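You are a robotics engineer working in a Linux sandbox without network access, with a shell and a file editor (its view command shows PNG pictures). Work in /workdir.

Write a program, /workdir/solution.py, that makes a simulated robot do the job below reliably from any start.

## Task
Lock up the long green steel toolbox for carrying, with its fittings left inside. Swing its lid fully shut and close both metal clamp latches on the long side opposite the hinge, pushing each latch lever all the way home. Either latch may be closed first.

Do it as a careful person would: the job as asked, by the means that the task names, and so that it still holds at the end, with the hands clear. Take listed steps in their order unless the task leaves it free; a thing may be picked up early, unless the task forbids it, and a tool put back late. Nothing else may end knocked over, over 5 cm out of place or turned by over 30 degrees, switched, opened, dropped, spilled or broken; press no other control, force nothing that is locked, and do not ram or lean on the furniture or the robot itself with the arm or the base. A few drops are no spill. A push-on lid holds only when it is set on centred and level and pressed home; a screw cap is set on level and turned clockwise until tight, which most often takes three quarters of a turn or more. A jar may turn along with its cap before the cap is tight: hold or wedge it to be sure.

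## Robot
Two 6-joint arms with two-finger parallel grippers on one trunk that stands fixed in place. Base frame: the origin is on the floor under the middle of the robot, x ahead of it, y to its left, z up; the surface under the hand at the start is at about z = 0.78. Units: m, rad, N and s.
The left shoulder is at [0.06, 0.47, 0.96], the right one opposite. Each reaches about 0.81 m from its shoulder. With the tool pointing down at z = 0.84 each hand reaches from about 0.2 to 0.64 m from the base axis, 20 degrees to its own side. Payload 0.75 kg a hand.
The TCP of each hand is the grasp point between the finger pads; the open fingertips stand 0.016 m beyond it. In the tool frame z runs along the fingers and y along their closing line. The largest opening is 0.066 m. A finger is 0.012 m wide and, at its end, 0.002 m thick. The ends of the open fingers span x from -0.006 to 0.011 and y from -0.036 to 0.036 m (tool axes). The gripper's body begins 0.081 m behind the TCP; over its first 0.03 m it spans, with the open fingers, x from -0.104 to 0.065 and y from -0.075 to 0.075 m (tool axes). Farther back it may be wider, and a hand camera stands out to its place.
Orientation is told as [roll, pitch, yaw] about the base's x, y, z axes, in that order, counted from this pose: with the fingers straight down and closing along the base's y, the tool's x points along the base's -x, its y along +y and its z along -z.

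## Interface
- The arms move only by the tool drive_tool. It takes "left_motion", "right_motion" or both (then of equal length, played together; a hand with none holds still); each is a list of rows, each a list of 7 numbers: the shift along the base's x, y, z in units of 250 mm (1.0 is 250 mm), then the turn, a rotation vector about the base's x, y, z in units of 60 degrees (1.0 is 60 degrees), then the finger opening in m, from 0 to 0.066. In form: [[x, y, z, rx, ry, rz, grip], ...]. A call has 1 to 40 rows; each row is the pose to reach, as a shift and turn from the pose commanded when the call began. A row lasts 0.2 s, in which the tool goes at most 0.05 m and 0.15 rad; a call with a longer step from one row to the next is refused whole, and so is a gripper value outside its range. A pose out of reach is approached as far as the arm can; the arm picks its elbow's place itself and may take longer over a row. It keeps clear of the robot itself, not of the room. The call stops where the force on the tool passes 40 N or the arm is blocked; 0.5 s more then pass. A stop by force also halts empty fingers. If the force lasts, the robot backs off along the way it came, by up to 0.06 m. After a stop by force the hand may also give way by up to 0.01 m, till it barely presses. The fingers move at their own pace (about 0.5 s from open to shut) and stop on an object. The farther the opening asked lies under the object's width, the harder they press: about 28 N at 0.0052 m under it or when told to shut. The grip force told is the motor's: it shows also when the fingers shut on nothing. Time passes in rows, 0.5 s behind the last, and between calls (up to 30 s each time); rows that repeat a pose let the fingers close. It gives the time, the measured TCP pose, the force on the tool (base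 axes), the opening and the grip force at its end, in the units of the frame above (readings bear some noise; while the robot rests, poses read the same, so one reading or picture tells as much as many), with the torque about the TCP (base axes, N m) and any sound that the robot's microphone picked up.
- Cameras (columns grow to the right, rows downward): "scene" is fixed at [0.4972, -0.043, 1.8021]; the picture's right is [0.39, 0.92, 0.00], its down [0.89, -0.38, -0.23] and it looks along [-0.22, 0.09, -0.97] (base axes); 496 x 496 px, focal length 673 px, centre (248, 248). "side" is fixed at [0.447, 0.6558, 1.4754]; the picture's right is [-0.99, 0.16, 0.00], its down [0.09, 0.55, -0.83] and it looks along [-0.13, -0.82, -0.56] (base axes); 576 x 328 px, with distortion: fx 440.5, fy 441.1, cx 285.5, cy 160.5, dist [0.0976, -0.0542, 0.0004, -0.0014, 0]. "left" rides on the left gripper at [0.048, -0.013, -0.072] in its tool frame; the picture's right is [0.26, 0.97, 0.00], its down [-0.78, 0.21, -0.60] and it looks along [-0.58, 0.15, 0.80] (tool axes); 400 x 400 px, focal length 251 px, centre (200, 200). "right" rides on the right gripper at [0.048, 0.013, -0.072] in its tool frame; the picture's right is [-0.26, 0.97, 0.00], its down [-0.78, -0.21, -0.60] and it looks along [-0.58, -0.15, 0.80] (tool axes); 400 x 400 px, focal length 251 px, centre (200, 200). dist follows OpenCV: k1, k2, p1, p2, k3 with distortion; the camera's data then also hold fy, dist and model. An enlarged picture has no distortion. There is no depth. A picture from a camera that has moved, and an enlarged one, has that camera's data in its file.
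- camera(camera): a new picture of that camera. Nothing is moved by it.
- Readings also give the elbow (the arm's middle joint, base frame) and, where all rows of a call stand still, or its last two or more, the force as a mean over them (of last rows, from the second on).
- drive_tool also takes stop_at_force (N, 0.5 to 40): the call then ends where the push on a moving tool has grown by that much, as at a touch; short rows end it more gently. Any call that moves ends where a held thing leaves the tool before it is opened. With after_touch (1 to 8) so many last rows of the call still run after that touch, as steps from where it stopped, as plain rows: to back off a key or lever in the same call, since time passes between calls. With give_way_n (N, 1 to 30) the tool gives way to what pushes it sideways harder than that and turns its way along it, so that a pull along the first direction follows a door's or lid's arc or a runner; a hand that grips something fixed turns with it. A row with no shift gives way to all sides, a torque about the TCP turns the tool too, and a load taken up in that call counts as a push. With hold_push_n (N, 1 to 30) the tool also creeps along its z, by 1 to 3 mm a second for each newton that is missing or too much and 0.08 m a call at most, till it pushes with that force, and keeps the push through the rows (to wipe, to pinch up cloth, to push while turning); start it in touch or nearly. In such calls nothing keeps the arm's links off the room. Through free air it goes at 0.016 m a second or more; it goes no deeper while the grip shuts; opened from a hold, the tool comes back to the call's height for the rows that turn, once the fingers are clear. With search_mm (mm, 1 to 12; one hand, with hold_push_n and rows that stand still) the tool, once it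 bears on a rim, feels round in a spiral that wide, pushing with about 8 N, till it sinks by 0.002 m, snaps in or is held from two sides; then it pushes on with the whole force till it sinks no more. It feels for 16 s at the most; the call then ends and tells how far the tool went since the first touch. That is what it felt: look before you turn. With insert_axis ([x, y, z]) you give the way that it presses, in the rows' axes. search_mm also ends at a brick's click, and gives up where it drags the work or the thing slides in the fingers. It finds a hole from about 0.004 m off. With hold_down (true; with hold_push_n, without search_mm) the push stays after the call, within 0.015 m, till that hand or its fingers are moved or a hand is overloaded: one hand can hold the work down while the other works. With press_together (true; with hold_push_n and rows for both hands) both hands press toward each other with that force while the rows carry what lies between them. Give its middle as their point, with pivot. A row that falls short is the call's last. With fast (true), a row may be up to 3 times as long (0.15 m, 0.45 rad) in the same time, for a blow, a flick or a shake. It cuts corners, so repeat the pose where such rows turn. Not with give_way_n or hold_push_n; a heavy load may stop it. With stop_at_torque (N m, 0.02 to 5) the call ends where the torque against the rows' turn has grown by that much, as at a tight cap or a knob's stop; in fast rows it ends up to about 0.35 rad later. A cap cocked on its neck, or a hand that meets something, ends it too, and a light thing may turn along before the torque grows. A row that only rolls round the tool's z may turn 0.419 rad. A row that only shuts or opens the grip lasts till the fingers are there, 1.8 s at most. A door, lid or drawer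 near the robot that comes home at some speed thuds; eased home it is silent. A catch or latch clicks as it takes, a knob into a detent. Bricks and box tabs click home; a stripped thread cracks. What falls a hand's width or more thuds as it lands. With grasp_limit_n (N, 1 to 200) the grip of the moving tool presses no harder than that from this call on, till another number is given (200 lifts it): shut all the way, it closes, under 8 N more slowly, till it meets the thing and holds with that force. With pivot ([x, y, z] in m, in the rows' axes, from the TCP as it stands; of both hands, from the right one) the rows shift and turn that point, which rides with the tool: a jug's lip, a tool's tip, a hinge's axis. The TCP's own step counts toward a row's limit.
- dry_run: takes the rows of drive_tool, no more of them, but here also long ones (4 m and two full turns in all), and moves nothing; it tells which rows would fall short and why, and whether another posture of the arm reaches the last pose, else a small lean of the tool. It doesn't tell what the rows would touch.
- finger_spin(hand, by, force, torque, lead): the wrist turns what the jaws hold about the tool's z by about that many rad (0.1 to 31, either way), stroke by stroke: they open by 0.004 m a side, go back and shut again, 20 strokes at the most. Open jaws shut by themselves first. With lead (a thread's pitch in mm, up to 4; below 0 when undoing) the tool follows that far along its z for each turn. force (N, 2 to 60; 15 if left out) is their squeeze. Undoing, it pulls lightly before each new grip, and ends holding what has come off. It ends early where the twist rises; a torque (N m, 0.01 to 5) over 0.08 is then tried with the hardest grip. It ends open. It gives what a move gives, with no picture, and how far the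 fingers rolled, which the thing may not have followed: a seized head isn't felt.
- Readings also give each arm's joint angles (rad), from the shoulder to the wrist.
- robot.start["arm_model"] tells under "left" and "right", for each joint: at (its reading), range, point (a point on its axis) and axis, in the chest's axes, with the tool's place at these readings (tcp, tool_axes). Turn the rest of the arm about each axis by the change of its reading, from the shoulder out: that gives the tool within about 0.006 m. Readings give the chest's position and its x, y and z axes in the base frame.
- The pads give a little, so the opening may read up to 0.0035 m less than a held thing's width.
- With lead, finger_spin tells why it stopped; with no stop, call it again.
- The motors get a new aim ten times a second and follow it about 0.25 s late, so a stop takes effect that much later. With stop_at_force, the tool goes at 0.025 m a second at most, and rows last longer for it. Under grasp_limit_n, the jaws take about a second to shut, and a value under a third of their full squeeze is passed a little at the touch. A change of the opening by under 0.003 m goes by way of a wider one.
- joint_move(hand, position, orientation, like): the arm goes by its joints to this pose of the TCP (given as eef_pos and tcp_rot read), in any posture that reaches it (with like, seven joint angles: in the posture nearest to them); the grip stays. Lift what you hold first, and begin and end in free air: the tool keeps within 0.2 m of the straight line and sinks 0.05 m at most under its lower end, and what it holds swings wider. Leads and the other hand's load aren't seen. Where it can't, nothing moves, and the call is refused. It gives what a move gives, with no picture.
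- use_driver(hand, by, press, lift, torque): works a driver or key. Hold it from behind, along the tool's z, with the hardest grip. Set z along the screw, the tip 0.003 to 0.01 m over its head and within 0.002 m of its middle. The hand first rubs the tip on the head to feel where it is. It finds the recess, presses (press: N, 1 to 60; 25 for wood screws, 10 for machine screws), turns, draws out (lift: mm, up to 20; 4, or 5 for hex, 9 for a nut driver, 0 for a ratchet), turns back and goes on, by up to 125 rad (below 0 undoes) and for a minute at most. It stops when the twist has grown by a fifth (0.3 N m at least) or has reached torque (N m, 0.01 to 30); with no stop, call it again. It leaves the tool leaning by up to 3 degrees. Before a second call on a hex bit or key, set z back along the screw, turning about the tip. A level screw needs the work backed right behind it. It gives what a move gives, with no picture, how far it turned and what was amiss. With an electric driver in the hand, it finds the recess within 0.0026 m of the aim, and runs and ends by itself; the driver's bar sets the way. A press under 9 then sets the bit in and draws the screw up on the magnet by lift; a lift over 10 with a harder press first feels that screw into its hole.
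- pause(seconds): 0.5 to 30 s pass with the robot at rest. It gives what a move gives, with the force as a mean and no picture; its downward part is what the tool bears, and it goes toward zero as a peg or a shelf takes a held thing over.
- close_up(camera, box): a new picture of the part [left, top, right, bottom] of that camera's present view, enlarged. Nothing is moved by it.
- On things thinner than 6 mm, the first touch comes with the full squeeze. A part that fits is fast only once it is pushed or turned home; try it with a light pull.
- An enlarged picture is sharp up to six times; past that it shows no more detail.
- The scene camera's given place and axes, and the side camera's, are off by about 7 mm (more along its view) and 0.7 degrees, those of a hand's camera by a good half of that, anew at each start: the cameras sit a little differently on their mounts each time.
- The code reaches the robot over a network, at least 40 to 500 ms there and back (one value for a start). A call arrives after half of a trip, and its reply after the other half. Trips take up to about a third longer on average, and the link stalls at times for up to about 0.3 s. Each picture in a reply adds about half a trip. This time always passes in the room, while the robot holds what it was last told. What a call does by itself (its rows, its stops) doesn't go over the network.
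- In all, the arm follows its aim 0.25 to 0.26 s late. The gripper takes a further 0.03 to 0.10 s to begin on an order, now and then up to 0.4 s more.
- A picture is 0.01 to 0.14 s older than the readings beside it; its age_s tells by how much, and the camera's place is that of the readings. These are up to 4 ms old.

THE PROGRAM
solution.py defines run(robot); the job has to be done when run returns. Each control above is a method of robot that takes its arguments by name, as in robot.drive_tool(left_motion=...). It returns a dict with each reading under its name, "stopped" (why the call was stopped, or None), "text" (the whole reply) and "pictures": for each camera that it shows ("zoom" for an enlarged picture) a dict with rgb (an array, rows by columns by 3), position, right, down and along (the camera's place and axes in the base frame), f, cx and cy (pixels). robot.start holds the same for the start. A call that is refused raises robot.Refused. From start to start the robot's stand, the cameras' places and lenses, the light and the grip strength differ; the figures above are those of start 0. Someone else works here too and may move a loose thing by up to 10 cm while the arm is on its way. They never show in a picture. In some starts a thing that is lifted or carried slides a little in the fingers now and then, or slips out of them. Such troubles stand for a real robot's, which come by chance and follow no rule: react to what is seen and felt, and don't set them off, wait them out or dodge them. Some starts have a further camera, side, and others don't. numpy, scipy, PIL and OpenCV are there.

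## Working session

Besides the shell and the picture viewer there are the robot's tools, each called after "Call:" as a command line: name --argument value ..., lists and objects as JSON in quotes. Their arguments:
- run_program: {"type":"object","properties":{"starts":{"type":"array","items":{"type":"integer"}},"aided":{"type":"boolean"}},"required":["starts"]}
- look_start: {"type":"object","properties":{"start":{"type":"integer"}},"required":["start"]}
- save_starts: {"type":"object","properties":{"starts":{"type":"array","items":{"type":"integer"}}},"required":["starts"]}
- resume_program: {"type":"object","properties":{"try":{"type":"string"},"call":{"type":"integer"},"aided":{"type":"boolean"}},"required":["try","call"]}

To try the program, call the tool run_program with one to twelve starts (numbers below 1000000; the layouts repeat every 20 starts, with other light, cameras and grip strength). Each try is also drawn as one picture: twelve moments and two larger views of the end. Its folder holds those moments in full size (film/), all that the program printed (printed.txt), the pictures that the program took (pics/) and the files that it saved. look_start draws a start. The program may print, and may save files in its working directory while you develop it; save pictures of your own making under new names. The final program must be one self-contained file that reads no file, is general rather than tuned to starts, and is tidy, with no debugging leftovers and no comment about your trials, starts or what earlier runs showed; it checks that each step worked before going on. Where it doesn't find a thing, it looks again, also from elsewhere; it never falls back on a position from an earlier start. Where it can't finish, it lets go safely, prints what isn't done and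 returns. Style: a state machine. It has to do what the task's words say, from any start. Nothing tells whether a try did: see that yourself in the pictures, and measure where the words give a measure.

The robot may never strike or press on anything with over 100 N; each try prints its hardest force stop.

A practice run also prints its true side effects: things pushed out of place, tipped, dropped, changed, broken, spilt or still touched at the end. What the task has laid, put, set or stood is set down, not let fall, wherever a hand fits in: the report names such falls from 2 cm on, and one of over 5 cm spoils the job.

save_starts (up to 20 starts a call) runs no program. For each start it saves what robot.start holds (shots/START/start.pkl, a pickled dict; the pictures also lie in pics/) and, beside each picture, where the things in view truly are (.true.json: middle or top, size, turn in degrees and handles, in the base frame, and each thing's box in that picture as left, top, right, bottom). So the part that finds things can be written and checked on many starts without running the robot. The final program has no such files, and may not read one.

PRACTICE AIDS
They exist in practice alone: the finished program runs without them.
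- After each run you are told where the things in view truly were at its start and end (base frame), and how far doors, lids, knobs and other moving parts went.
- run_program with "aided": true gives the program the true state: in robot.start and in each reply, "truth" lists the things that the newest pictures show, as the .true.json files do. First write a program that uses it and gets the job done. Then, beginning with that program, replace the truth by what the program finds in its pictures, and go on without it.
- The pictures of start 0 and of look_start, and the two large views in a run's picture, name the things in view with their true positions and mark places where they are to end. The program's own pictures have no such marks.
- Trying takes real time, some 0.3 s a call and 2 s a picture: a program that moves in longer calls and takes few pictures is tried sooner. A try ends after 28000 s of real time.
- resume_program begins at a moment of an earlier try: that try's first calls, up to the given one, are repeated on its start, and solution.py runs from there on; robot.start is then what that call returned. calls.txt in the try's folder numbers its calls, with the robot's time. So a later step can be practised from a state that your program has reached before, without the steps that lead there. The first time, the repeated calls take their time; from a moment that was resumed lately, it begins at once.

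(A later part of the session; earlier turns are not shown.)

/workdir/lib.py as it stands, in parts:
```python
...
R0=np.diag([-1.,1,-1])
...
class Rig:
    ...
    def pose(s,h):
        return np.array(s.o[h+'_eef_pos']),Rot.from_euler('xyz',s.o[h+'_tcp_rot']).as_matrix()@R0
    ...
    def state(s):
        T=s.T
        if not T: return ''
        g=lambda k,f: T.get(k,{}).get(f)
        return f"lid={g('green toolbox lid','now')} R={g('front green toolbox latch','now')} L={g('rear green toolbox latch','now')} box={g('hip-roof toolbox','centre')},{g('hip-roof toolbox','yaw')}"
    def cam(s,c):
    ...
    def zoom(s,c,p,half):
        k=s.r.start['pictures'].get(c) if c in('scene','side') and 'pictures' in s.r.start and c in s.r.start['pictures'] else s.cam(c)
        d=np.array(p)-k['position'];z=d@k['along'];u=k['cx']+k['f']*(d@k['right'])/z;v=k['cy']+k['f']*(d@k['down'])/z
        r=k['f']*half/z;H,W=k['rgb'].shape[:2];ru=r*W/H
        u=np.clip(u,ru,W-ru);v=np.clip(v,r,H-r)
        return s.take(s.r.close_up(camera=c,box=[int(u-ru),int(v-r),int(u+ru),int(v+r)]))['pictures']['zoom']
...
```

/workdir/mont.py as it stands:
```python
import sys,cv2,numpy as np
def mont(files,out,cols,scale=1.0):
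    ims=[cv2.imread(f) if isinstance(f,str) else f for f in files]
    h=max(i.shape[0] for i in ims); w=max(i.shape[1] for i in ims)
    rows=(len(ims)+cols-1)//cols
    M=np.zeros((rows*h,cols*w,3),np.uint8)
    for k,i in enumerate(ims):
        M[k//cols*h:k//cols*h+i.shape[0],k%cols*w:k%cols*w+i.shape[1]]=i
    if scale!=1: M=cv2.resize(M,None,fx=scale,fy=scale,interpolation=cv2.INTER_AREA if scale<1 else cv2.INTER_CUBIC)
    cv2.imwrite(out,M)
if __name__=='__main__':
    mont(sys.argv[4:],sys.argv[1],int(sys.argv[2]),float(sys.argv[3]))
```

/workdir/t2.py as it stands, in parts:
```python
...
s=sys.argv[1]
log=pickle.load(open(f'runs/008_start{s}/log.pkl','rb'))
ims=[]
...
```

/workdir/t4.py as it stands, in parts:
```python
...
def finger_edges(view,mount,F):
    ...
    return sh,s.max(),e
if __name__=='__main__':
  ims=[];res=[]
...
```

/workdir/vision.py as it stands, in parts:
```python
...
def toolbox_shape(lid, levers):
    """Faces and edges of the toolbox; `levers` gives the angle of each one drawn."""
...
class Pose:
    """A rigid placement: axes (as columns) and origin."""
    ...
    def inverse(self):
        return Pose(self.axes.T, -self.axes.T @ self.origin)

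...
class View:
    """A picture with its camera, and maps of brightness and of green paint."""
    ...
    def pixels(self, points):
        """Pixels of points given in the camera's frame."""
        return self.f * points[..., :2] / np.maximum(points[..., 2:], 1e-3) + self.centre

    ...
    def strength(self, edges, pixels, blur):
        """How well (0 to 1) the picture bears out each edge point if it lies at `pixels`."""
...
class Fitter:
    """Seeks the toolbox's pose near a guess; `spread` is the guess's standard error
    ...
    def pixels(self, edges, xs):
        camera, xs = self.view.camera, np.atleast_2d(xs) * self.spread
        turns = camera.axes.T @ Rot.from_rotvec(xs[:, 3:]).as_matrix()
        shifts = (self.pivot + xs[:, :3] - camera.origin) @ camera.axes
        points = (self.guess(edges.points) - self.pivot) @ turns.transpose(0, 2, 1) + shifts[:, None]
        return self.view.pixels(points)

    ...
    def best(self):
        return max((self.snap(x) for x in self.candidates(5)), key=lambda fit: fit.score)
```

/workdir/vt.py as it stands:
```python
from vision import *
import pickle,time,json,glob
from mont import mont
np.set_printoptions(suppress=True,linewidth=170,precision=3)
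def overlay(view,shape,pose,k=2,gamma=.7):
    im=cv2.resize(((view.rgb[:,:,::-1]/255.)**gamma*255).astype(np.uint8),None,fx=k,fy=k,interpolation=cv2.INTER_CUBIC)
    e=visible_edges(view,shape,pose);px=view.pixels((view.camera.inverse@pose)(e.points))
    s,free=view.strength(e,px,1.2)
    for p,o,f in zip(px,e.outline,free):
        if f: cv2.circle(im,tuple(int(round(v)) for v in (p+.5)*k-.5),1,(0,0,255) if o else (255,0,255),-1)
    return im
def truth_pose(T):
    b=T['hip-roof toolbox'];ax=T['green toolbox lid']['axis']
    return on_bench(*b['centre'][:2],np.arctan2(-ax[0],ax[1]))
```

View /workdir/v/a.png

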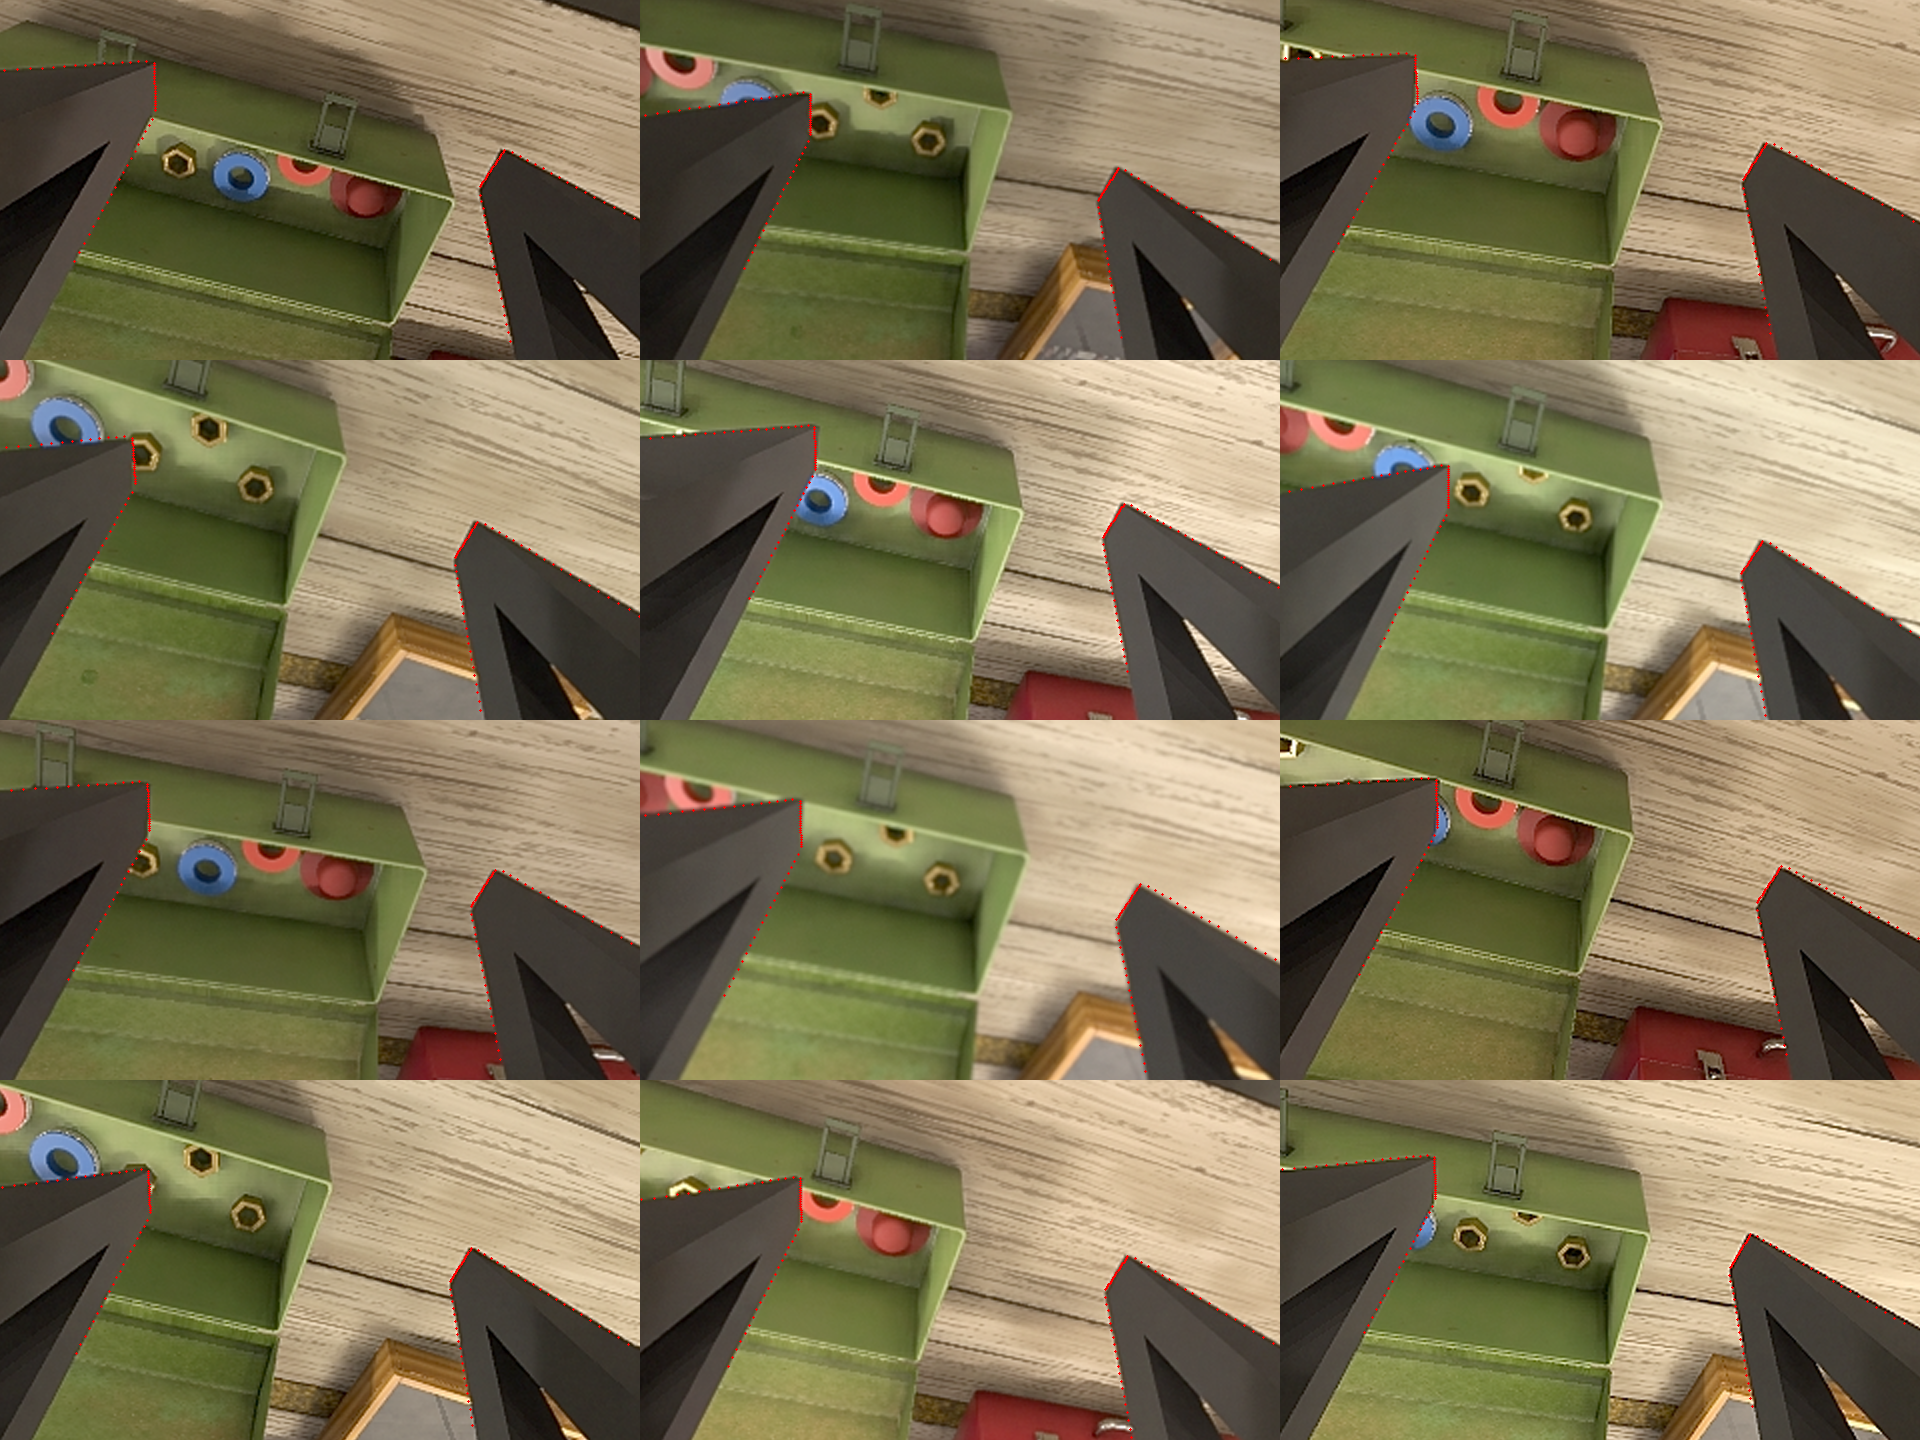

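```bash
cd /workdir && cat > t5.py <<'EOF'
from vt import *
import sys,t4
from lib import R0
FINGER=np.array([(0.013, 0.053, -0.0155), (0.0085, 0.034, 0.016), (-0.0015, 0.033, 0.016), (-0.0145, 0.037, -0.0145)])
def calib(view,mount,F=FINGER):
    e=t4.finger_edges(view,mount,F);grid=np.mgrid[-7:8,-7:8,-7:8].reshape(3,-1).T;sh=np.zeros(3)
    for blur,step in((3.,.0017),(1.2,.0003)):
        c=sh+step*grid
        s=view.strength(e,view.pixels(mount.inverse(e.points-c[:,None])),blur)[0].mean(1)
        sh=c[s.argmax()]
    return sh,s.max()
def handview(pic,tool,sh):
    pic=dict(pic);pic['position']=np.array(pic['position'])+tool.axes@sh
    v=View(pic);M=tool.inverse@v.camera;out=[]
    for s in(1,-1):
        p=v.pixels(M.inverse(FINGER*[1,s,1]))
        out.append([p[1]+8*(p[0]-p[1]),p[1],p[2],p[2]+8*(p[3]-p[2])])
    return View(pic,out)
if __name__=='__main__':
  s=sys.argv[1]
  log=pickle.load(open(f'runs/008_start{s}/log.pkl','rb'));ims=[];SH={}
  for e in log:
    if e['cam'] not in('left','right') or e['grip']<.06: continue
    tool=Pose(e['pose'][1],e['pose'][0]);v=View(e['pic']);sh,sc=calib(v,tool.inverse@v.camera)
    SH.setdefault(e['cam'],sh)
    v=handview(e['pic'],tool,SH[e['cam']]);T=e['truth'];g=truth_pose(T)
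    shape=toolbox_shape(T['green toolbox lid']['now'],{'left':T['rear green toolbox latch']['now'],'right':T['front green toolbox latch']['now']})
    t=time.time();f=Fitter(v,shape,g,tool.origin,[.015]*3+[.06]*3).best()
    err=g@f.pose.inverse
    print(e['tag'],e['cam'],(sh*1000).round(1),round(sc,2),'| score %.0f sup %.2f'%(f.score,f.support),'tcp err',((err(tool.origin)-tool.origin)*1000).round(1),np.degrees(Rot.from_matrix(err.axes).as_rotvec()).round(1),'%.1fs'%(time.time()-t))
    im=overlay(v,shape,f.pose,k=1.5 if 0 else 2,gamma=.6);cv2.putText(im,e['tag']+' '+e['cam'],(5,30),0,1,(0,255,255),2);ims.append(im[:560])
  mont(ims,'v/a.png',4,.6)
EOF
python3 t5.py 4
```

```text
far left [-1.4 -0.6 -2.1] 0.52 | score 82 sup 0.77 tcp err [-9.  -3.6 -7.9] [ 2.   0.5 -0. ] 2.3s
far right [ 4.8  0.3 -3.7] 0.62 | score 75 sup 0.75 tcp err [-1.7 -2.2 -2.7] [ 2.1  2.9 -0.7] 2.2s
near left [-1.7  0.  -3.7] 0.51 | score 96 sup 0.92 tcp err [-8.5 -5.6 -7.4] [1.7 0.1 0.1] 2.3s
near right [ 5.4  0.  -4.8] 0.55 | score 86 sup 0.89 tcp err [ 0.6 -0.1 -1.1] [ 1.9  3.  -0.5] 2.4s
off left [-2.   0.6 -1.1] 0.55 | score 166 sup 0.93 tcp err [-9.7 -6.7 -3.8] [ 2.   0.5 -1.6] 2.7s
off right [ 4.8 -0.6 -4.2] 0.64 | score 165 sup 0.83 tcp err [3.1 0.3 1.3] [2.  2.7 0. ] 2.9s
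above left [-2.5  1.7 -0.4] 0.78 | score 194 sup 0.94 tcp err [  2.5 -11.1   3.1] [ 0.4 -2.3  2.1] 3.9s
standoff left [-2.8  0.8 -0.6] 0.71 | score 146 sup 0.87 tcp err [ -9.4 -19.7   6.1] [-2.3 -1.5 -1.2] 3.7s
at left [-2.3  1.1 -0.8] 0.67 | score 137 sup 0.86 tcp err [ -9.4 -19.4   4.7] [-2.3 -1.5 -2.1] 4.0s
free left [-2.3  0.6 -1.4] 0.66 | score 114 sup 0.91 tcp err [ -6.7 -17.3   5.4] [-1.8 -2.2 -2.6] 3.4s
back left [-2.   0.8 -0.5] 0.7 | score 130 sup 0.93 tcp err [ -9.1 -17.1   6.6] [-2.2 -1.9 -2. ] 3.3s
pushed left [-2.8  0.6 -0.6] 0.72 | score 128 sup 0.91 tcp err [ -8.5 -17.1   7.1] [-2.1 -1.7 -1.9] 3.3s
above2 left [-3.4  1.4  0.3] 0.78 | score 162 sup 0.92 tcp err [ 3.2 -8.4  3. ] [ 0.  -2.5  1.4] 3.9s
above right [ 5.7 -1.1 -3.8] 0.82 | score 154 sup 0.88 tcp err [ 4.3 -3.3  0.9] [-1.1  1.5 -4. ] 3.6s
standoff right [ 6.  -0.6 -4.9] 0.76 | score 143 sup 0.87 tcp err [ 2.2 -2.5  3. ] [ 2. -0. -3.] 3.5s
at right [ 5.9 -0.6 -4.7] 0.73 | score 170 sup 0.85 tcp err [ 1.9 -2.6  2.4] [ 2.  -0.2 -2.9] 3.7s
free right [ 5.9 -0.6 -4.7] 0.72 | score 123 sup 0.84 tcp err [ 3.9 -3.4  1.2] [ 2.2 -1.  -3.3] 3.6s
back right [ 5.7 -0.6 -4.6] 0.76 | score 152 sup 0.91 tcp err [ 2.4 -3.8  2.6] [ 1.7 -0.3 -2.4] 3.3s
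pushed right [ 5.7 -0.3 -4.6] 0.77 | score 157 sup 0.92 tcp err [ 2.3 -3.7  2.9] [ 1.8 -0.2 -2.4] 3.3s
above2 right [ 5.7 -0.6 -3.7] 0.82 | score 152 sup 0.90 tcp err [ 5.4 -4.1  0.5] [-1.1  1.4 -3.5] 3.3s
```

View /workdir/v/a.png

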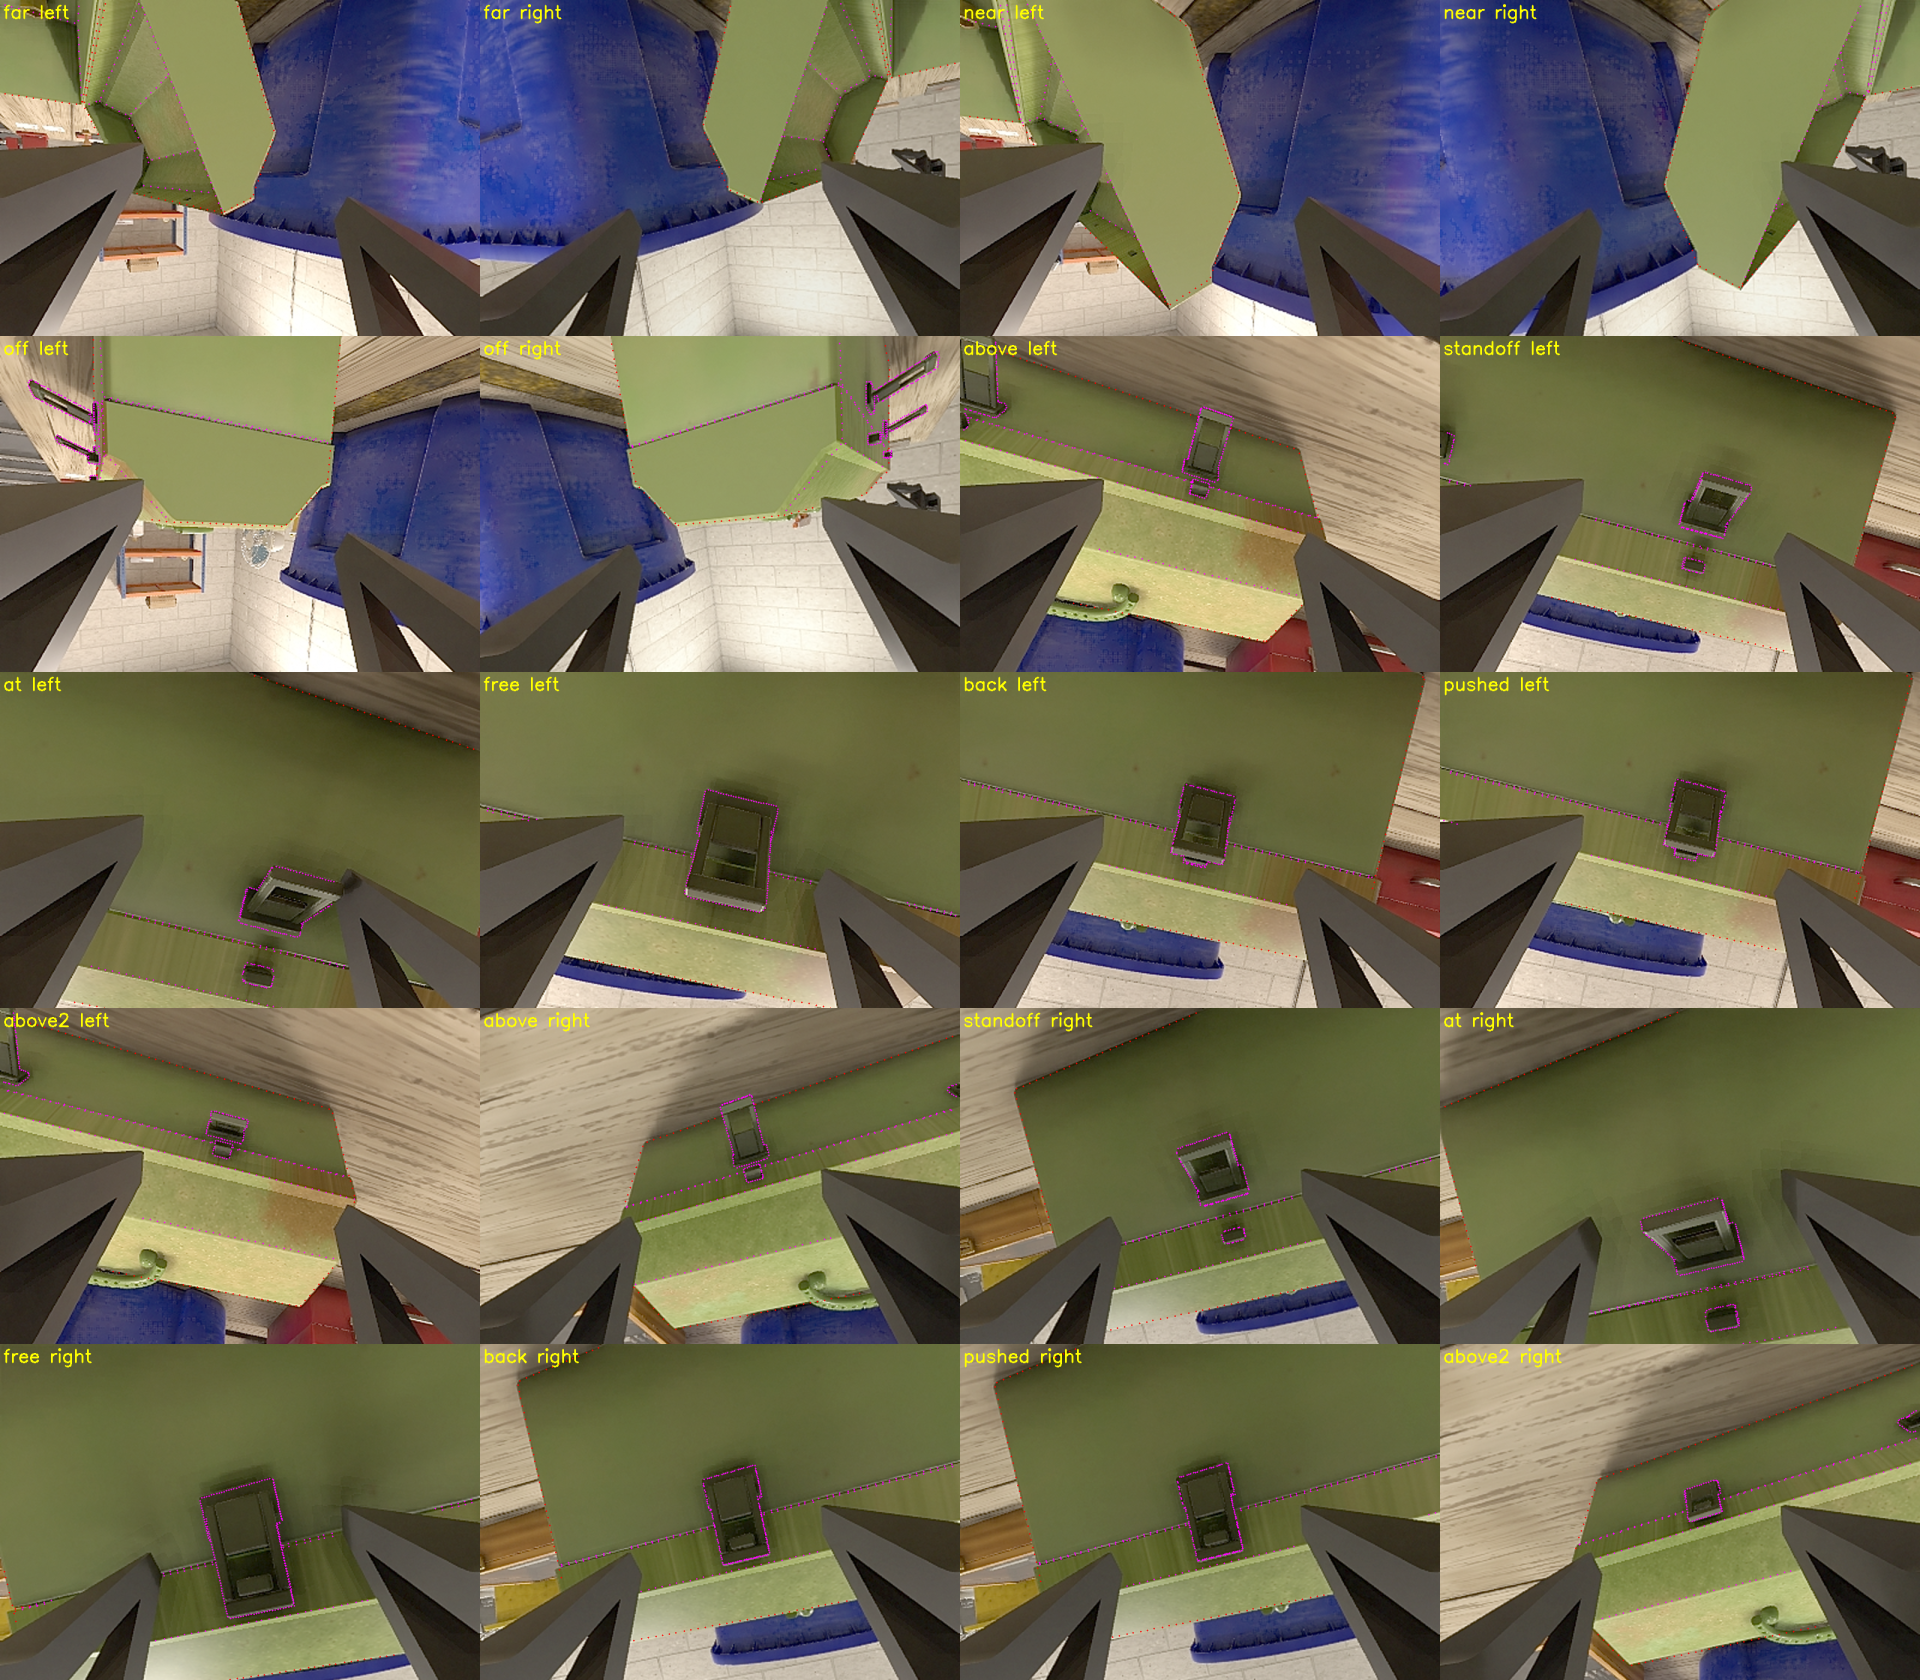

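```bash
cd /workdir && (python3 t5.py 5 > v/o5.txt; cp v/a.png v/a5.png; python3 t5.py 6 > v/o6.txt; cat v/o5.txt v/o6.txt)
```

```text
far left [ 4.3 -2.3 -0.4] 0.46 | score 84 sup 0.79 tcp err [-5.4 -2.6 -3.7] [ 0.1  2.2 -0.9] 2.4s
far right [ 3.7 -0.6 -8. ] 0.62 | score 77 sup 0.77 tcp err [-2.2 -3.4 -3.8] [-2.7 -2.5  0.3] 2.4s
near left [-0.9 -4.3  9.6] 0.43 | score 94 sup 0.84 tcp err [-3.8 -6.6 -4.5] [-0.5  0.6 -1.2] 2.7s
near right [ 4.  -0.6 -9.1] 0.54 | score 87 sup 0.87 tcp err [-1.1 -1.2 -5. ] [-2.6 -3.9  0.5] 2.7s
off left [ 4.  -2.  -0.6] 0.52 | score 165 sup 0.88 tcp err [-3.7 -3.9  1.3] [-0.6  1.6 -1.8] 3.1s
off right [ 4.  -1.4 -8. ] 0.62 | score 159 sup 0.87 tcp err [-0.8 -2.7 -3.1] [-3.3 -2.2  1.5] 2.9s
above left [ 5.1 -1.4 -2. ] 0.77 | score 164 sup 0.86 tcp err [ 4.9 -2.1  5.4] [1.6 0.2 3.1] 3.6s
standoff left [ 4.5 -2.3 -1.7] 0.74 | score 146 sup 0.92 tcp err [-1.7 -9.2  8. ] [-2.  -1.2  1.2] 3.6s
at left [ 4.5 -2.3 -2. ] 0.74 | score 148 sup 0.87 tcp err [-1.7 -9.5  6.7] [-1.9 -1.4  1.2] 4.0s
free left [ 5.1 -2.6 -2. ] 0.71 | score 145 sup 0.89 tcp err [-2.1 -8.5  6.3] [-2.1 -1.6  1.2] 3.4s
back left [ 4.5 -2.3 -1.1] 0.73 | score 146 sup 0.91 tcp err [-3.  -8.2  7.5] [-2.  -1.5  0.9] 3.1s
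pushed left [ 4.5 -2.3 -1.1] 0.74 | score 147 sup 0.92 tcp err [-2.7 -8.1  8.2] [-2.1 -1.3  1.1] 3.4s
above2 left [ 3.9 -2.8 -0.8] 0.76 | score 141 sup 0.85 tcp err [ 4.8 -1.4  5. ] [ 1.4 -0.1  2.9] 3.3s
above right [ 3.4 -2.  -7.4] 0.81 | score 181 sup 0.91 tcp err [-0.   6.6 -0.5] [-1.4 -0.2  3. ] 3.4s
standoff right [ 3.4 -1.1 -7.9] 0.79 | score 154 sup 0.97 tcp err [-7.5  5.4 -2.2] [-3.   0.3  2.9] 3.3s
at right [ 4.2 -1.7 -7.9] 0.76 | score 171 sup 0.89 tcp err [-7.   4.1 -3.5] [-3.   0.4  3. ] 3.6s
free right [ 3.4 -1.1 -7.7] 0.7 | score 115 sup 0.88 tcp err [-7.9  5.  -1.3] [-2.5  1.5  2.5] 3.4s
back right [ 3.4 -1.1 -7.4] 0.78 | score 137 sup 0.96 tcp err [-7.2  6.5 -2.8] [-3.1 -0.3  2.3] 3.1s
pushed right [ 3.4 -1.4 -7.4] 0.78 | score 144 sup 0.96 tcp err [-7.7  6.  -2.2] [-3.1 -0.   2.7] 3.3s
above2 right [ 2.8 -1.7 -6.8] 0.82 | score 174 sup 0.91 tcp err [ 0.   5.6 -0.9] [-1.2 -0.5  2.9] 3.4s
far left [ 2.3 -4.3  1.6] 0.68 | score 68 sup 0.80 tcp err [11.2 18.9 15.8] [-4.1 -1.7  2. ] 2.4s
far right [ 5.1  1.7 -6.3] 0.61 | score 82 sup 0.76 tcp err [-4.4  4.3 -7. ] [-0.7  0.6  1.4] 2.4s
near left [ 2.5 -4.   2.1] 0.55 | score 61 sup 0.94 tcp err [14.  19.1 14. ] [-4.1 -1.2  2.2] 2.3s
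near right [ 5.4  1.1 -5.1] 0.52 | score 98 sup 0.89 tcp err [-3.5  5.4 -6.4] [-0.7  0.4  1.7] 2.2s
off left [ 2.8 -3.4  1.2] 0.58 | score 223 sup 0.93 tcp err [15.1 15.8 13.7] [-3.4 -2.   3.7] 3.3s
off right [ 5.9  0.6 -5.3] 0.75 | score 202 sup 0.92 tcp err [-4.   5.2 -4.2] [-0.1  0.2  2.3] 3.1s
above left [ 3.1 -2.6  1.7] 0.72 | score 235 sup 0.94 tcp err [-6.2  5.7 -2.5] [-0.2  5.1  0.2] 3.8s
standoff left [ 2.8 -2.8  1.2] 0.6 | score 158 sup 0.97 tcp err [ 3.9 27.2 -3.3] [1.7 3.3 4.7] 3.3s
at left [ 3.4 -2.8 -1.4] 0.58 | score 119 sup 0.97 tcp err [ 5.  26.6 -2.9] [1.6 2.6 5.5] 3.1s
free left [ 3.4 -3.1  0.5] 0.6 | score 160 sup 0.97 tcp err [ 3.5 25.6 -3.7] [1.4 3.4 5. ] 3.9s
back left [ 3.4 -3.4  2. ] 0.55 | score 148 sup 0.94 tcp err [ 1.8 26.  -3.9] [1.5 3.6 4.6] 3.8s
pushed left [ 2.8 -3.4  1.1] 0.55 | score 154 sup 0.97 tcp err [ 2.1 25.7 -3.6] [1.5 3.7 4.6] 3.9s
above2 left [ 3.4 -2.8  1.7] 0.72 | score 222 sup 0.95 tcp err [-5.6  4.5 -1.6] [-0.2  5.2  0.5] 4.2s
above right [ 5.7 -0.3 -5.4] 0.71 | score 228 sup 0.91 tcp err [ 2.3 -1.6 -0.6] [-2.2 -1.3 -1. ] 4.5s
standoff right [ 5.4  0.3 -5.7] 0.69 | score 175 sup 0.88 tcp err [-1.5  2.   3.7] [-0.3 -2.1  0.6] 4.1s
at right [ 5.7  0.3 -6. ] 0.68 | score 147 sup 0.92 tcp err [-0.4  2.3  2.2] [-0.5 -2.2  0.6] 3.6s
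free right [ 5.4  0.3 -5.2] 0.67 | score 162 sup 0.96 tcp err [2.7 2.  2.6] [-0.7 -2.4  0.5] 3.9s
back right [ 5.7  0.  -4.6] 0.74 | score 220 sup 0.94 tcp err [-0.5  2.2  3.8] [-0.3 -2.3  0.3] 3.6s
pushed right [ 5.7  0.3 -4.6] 0.74 | score 217 sup 0.94 tcp err [-0.7  2.2  3.6] [-0.3 -2.3  0.4] 3.6s
above2 right [ 4.3  0.3 -3.8] 0.71 | score 226 sup 0.94 tcp err [ 3.2 -1.3 -1.5] [-2.7 -1.4 -1.2] 4.1s
```

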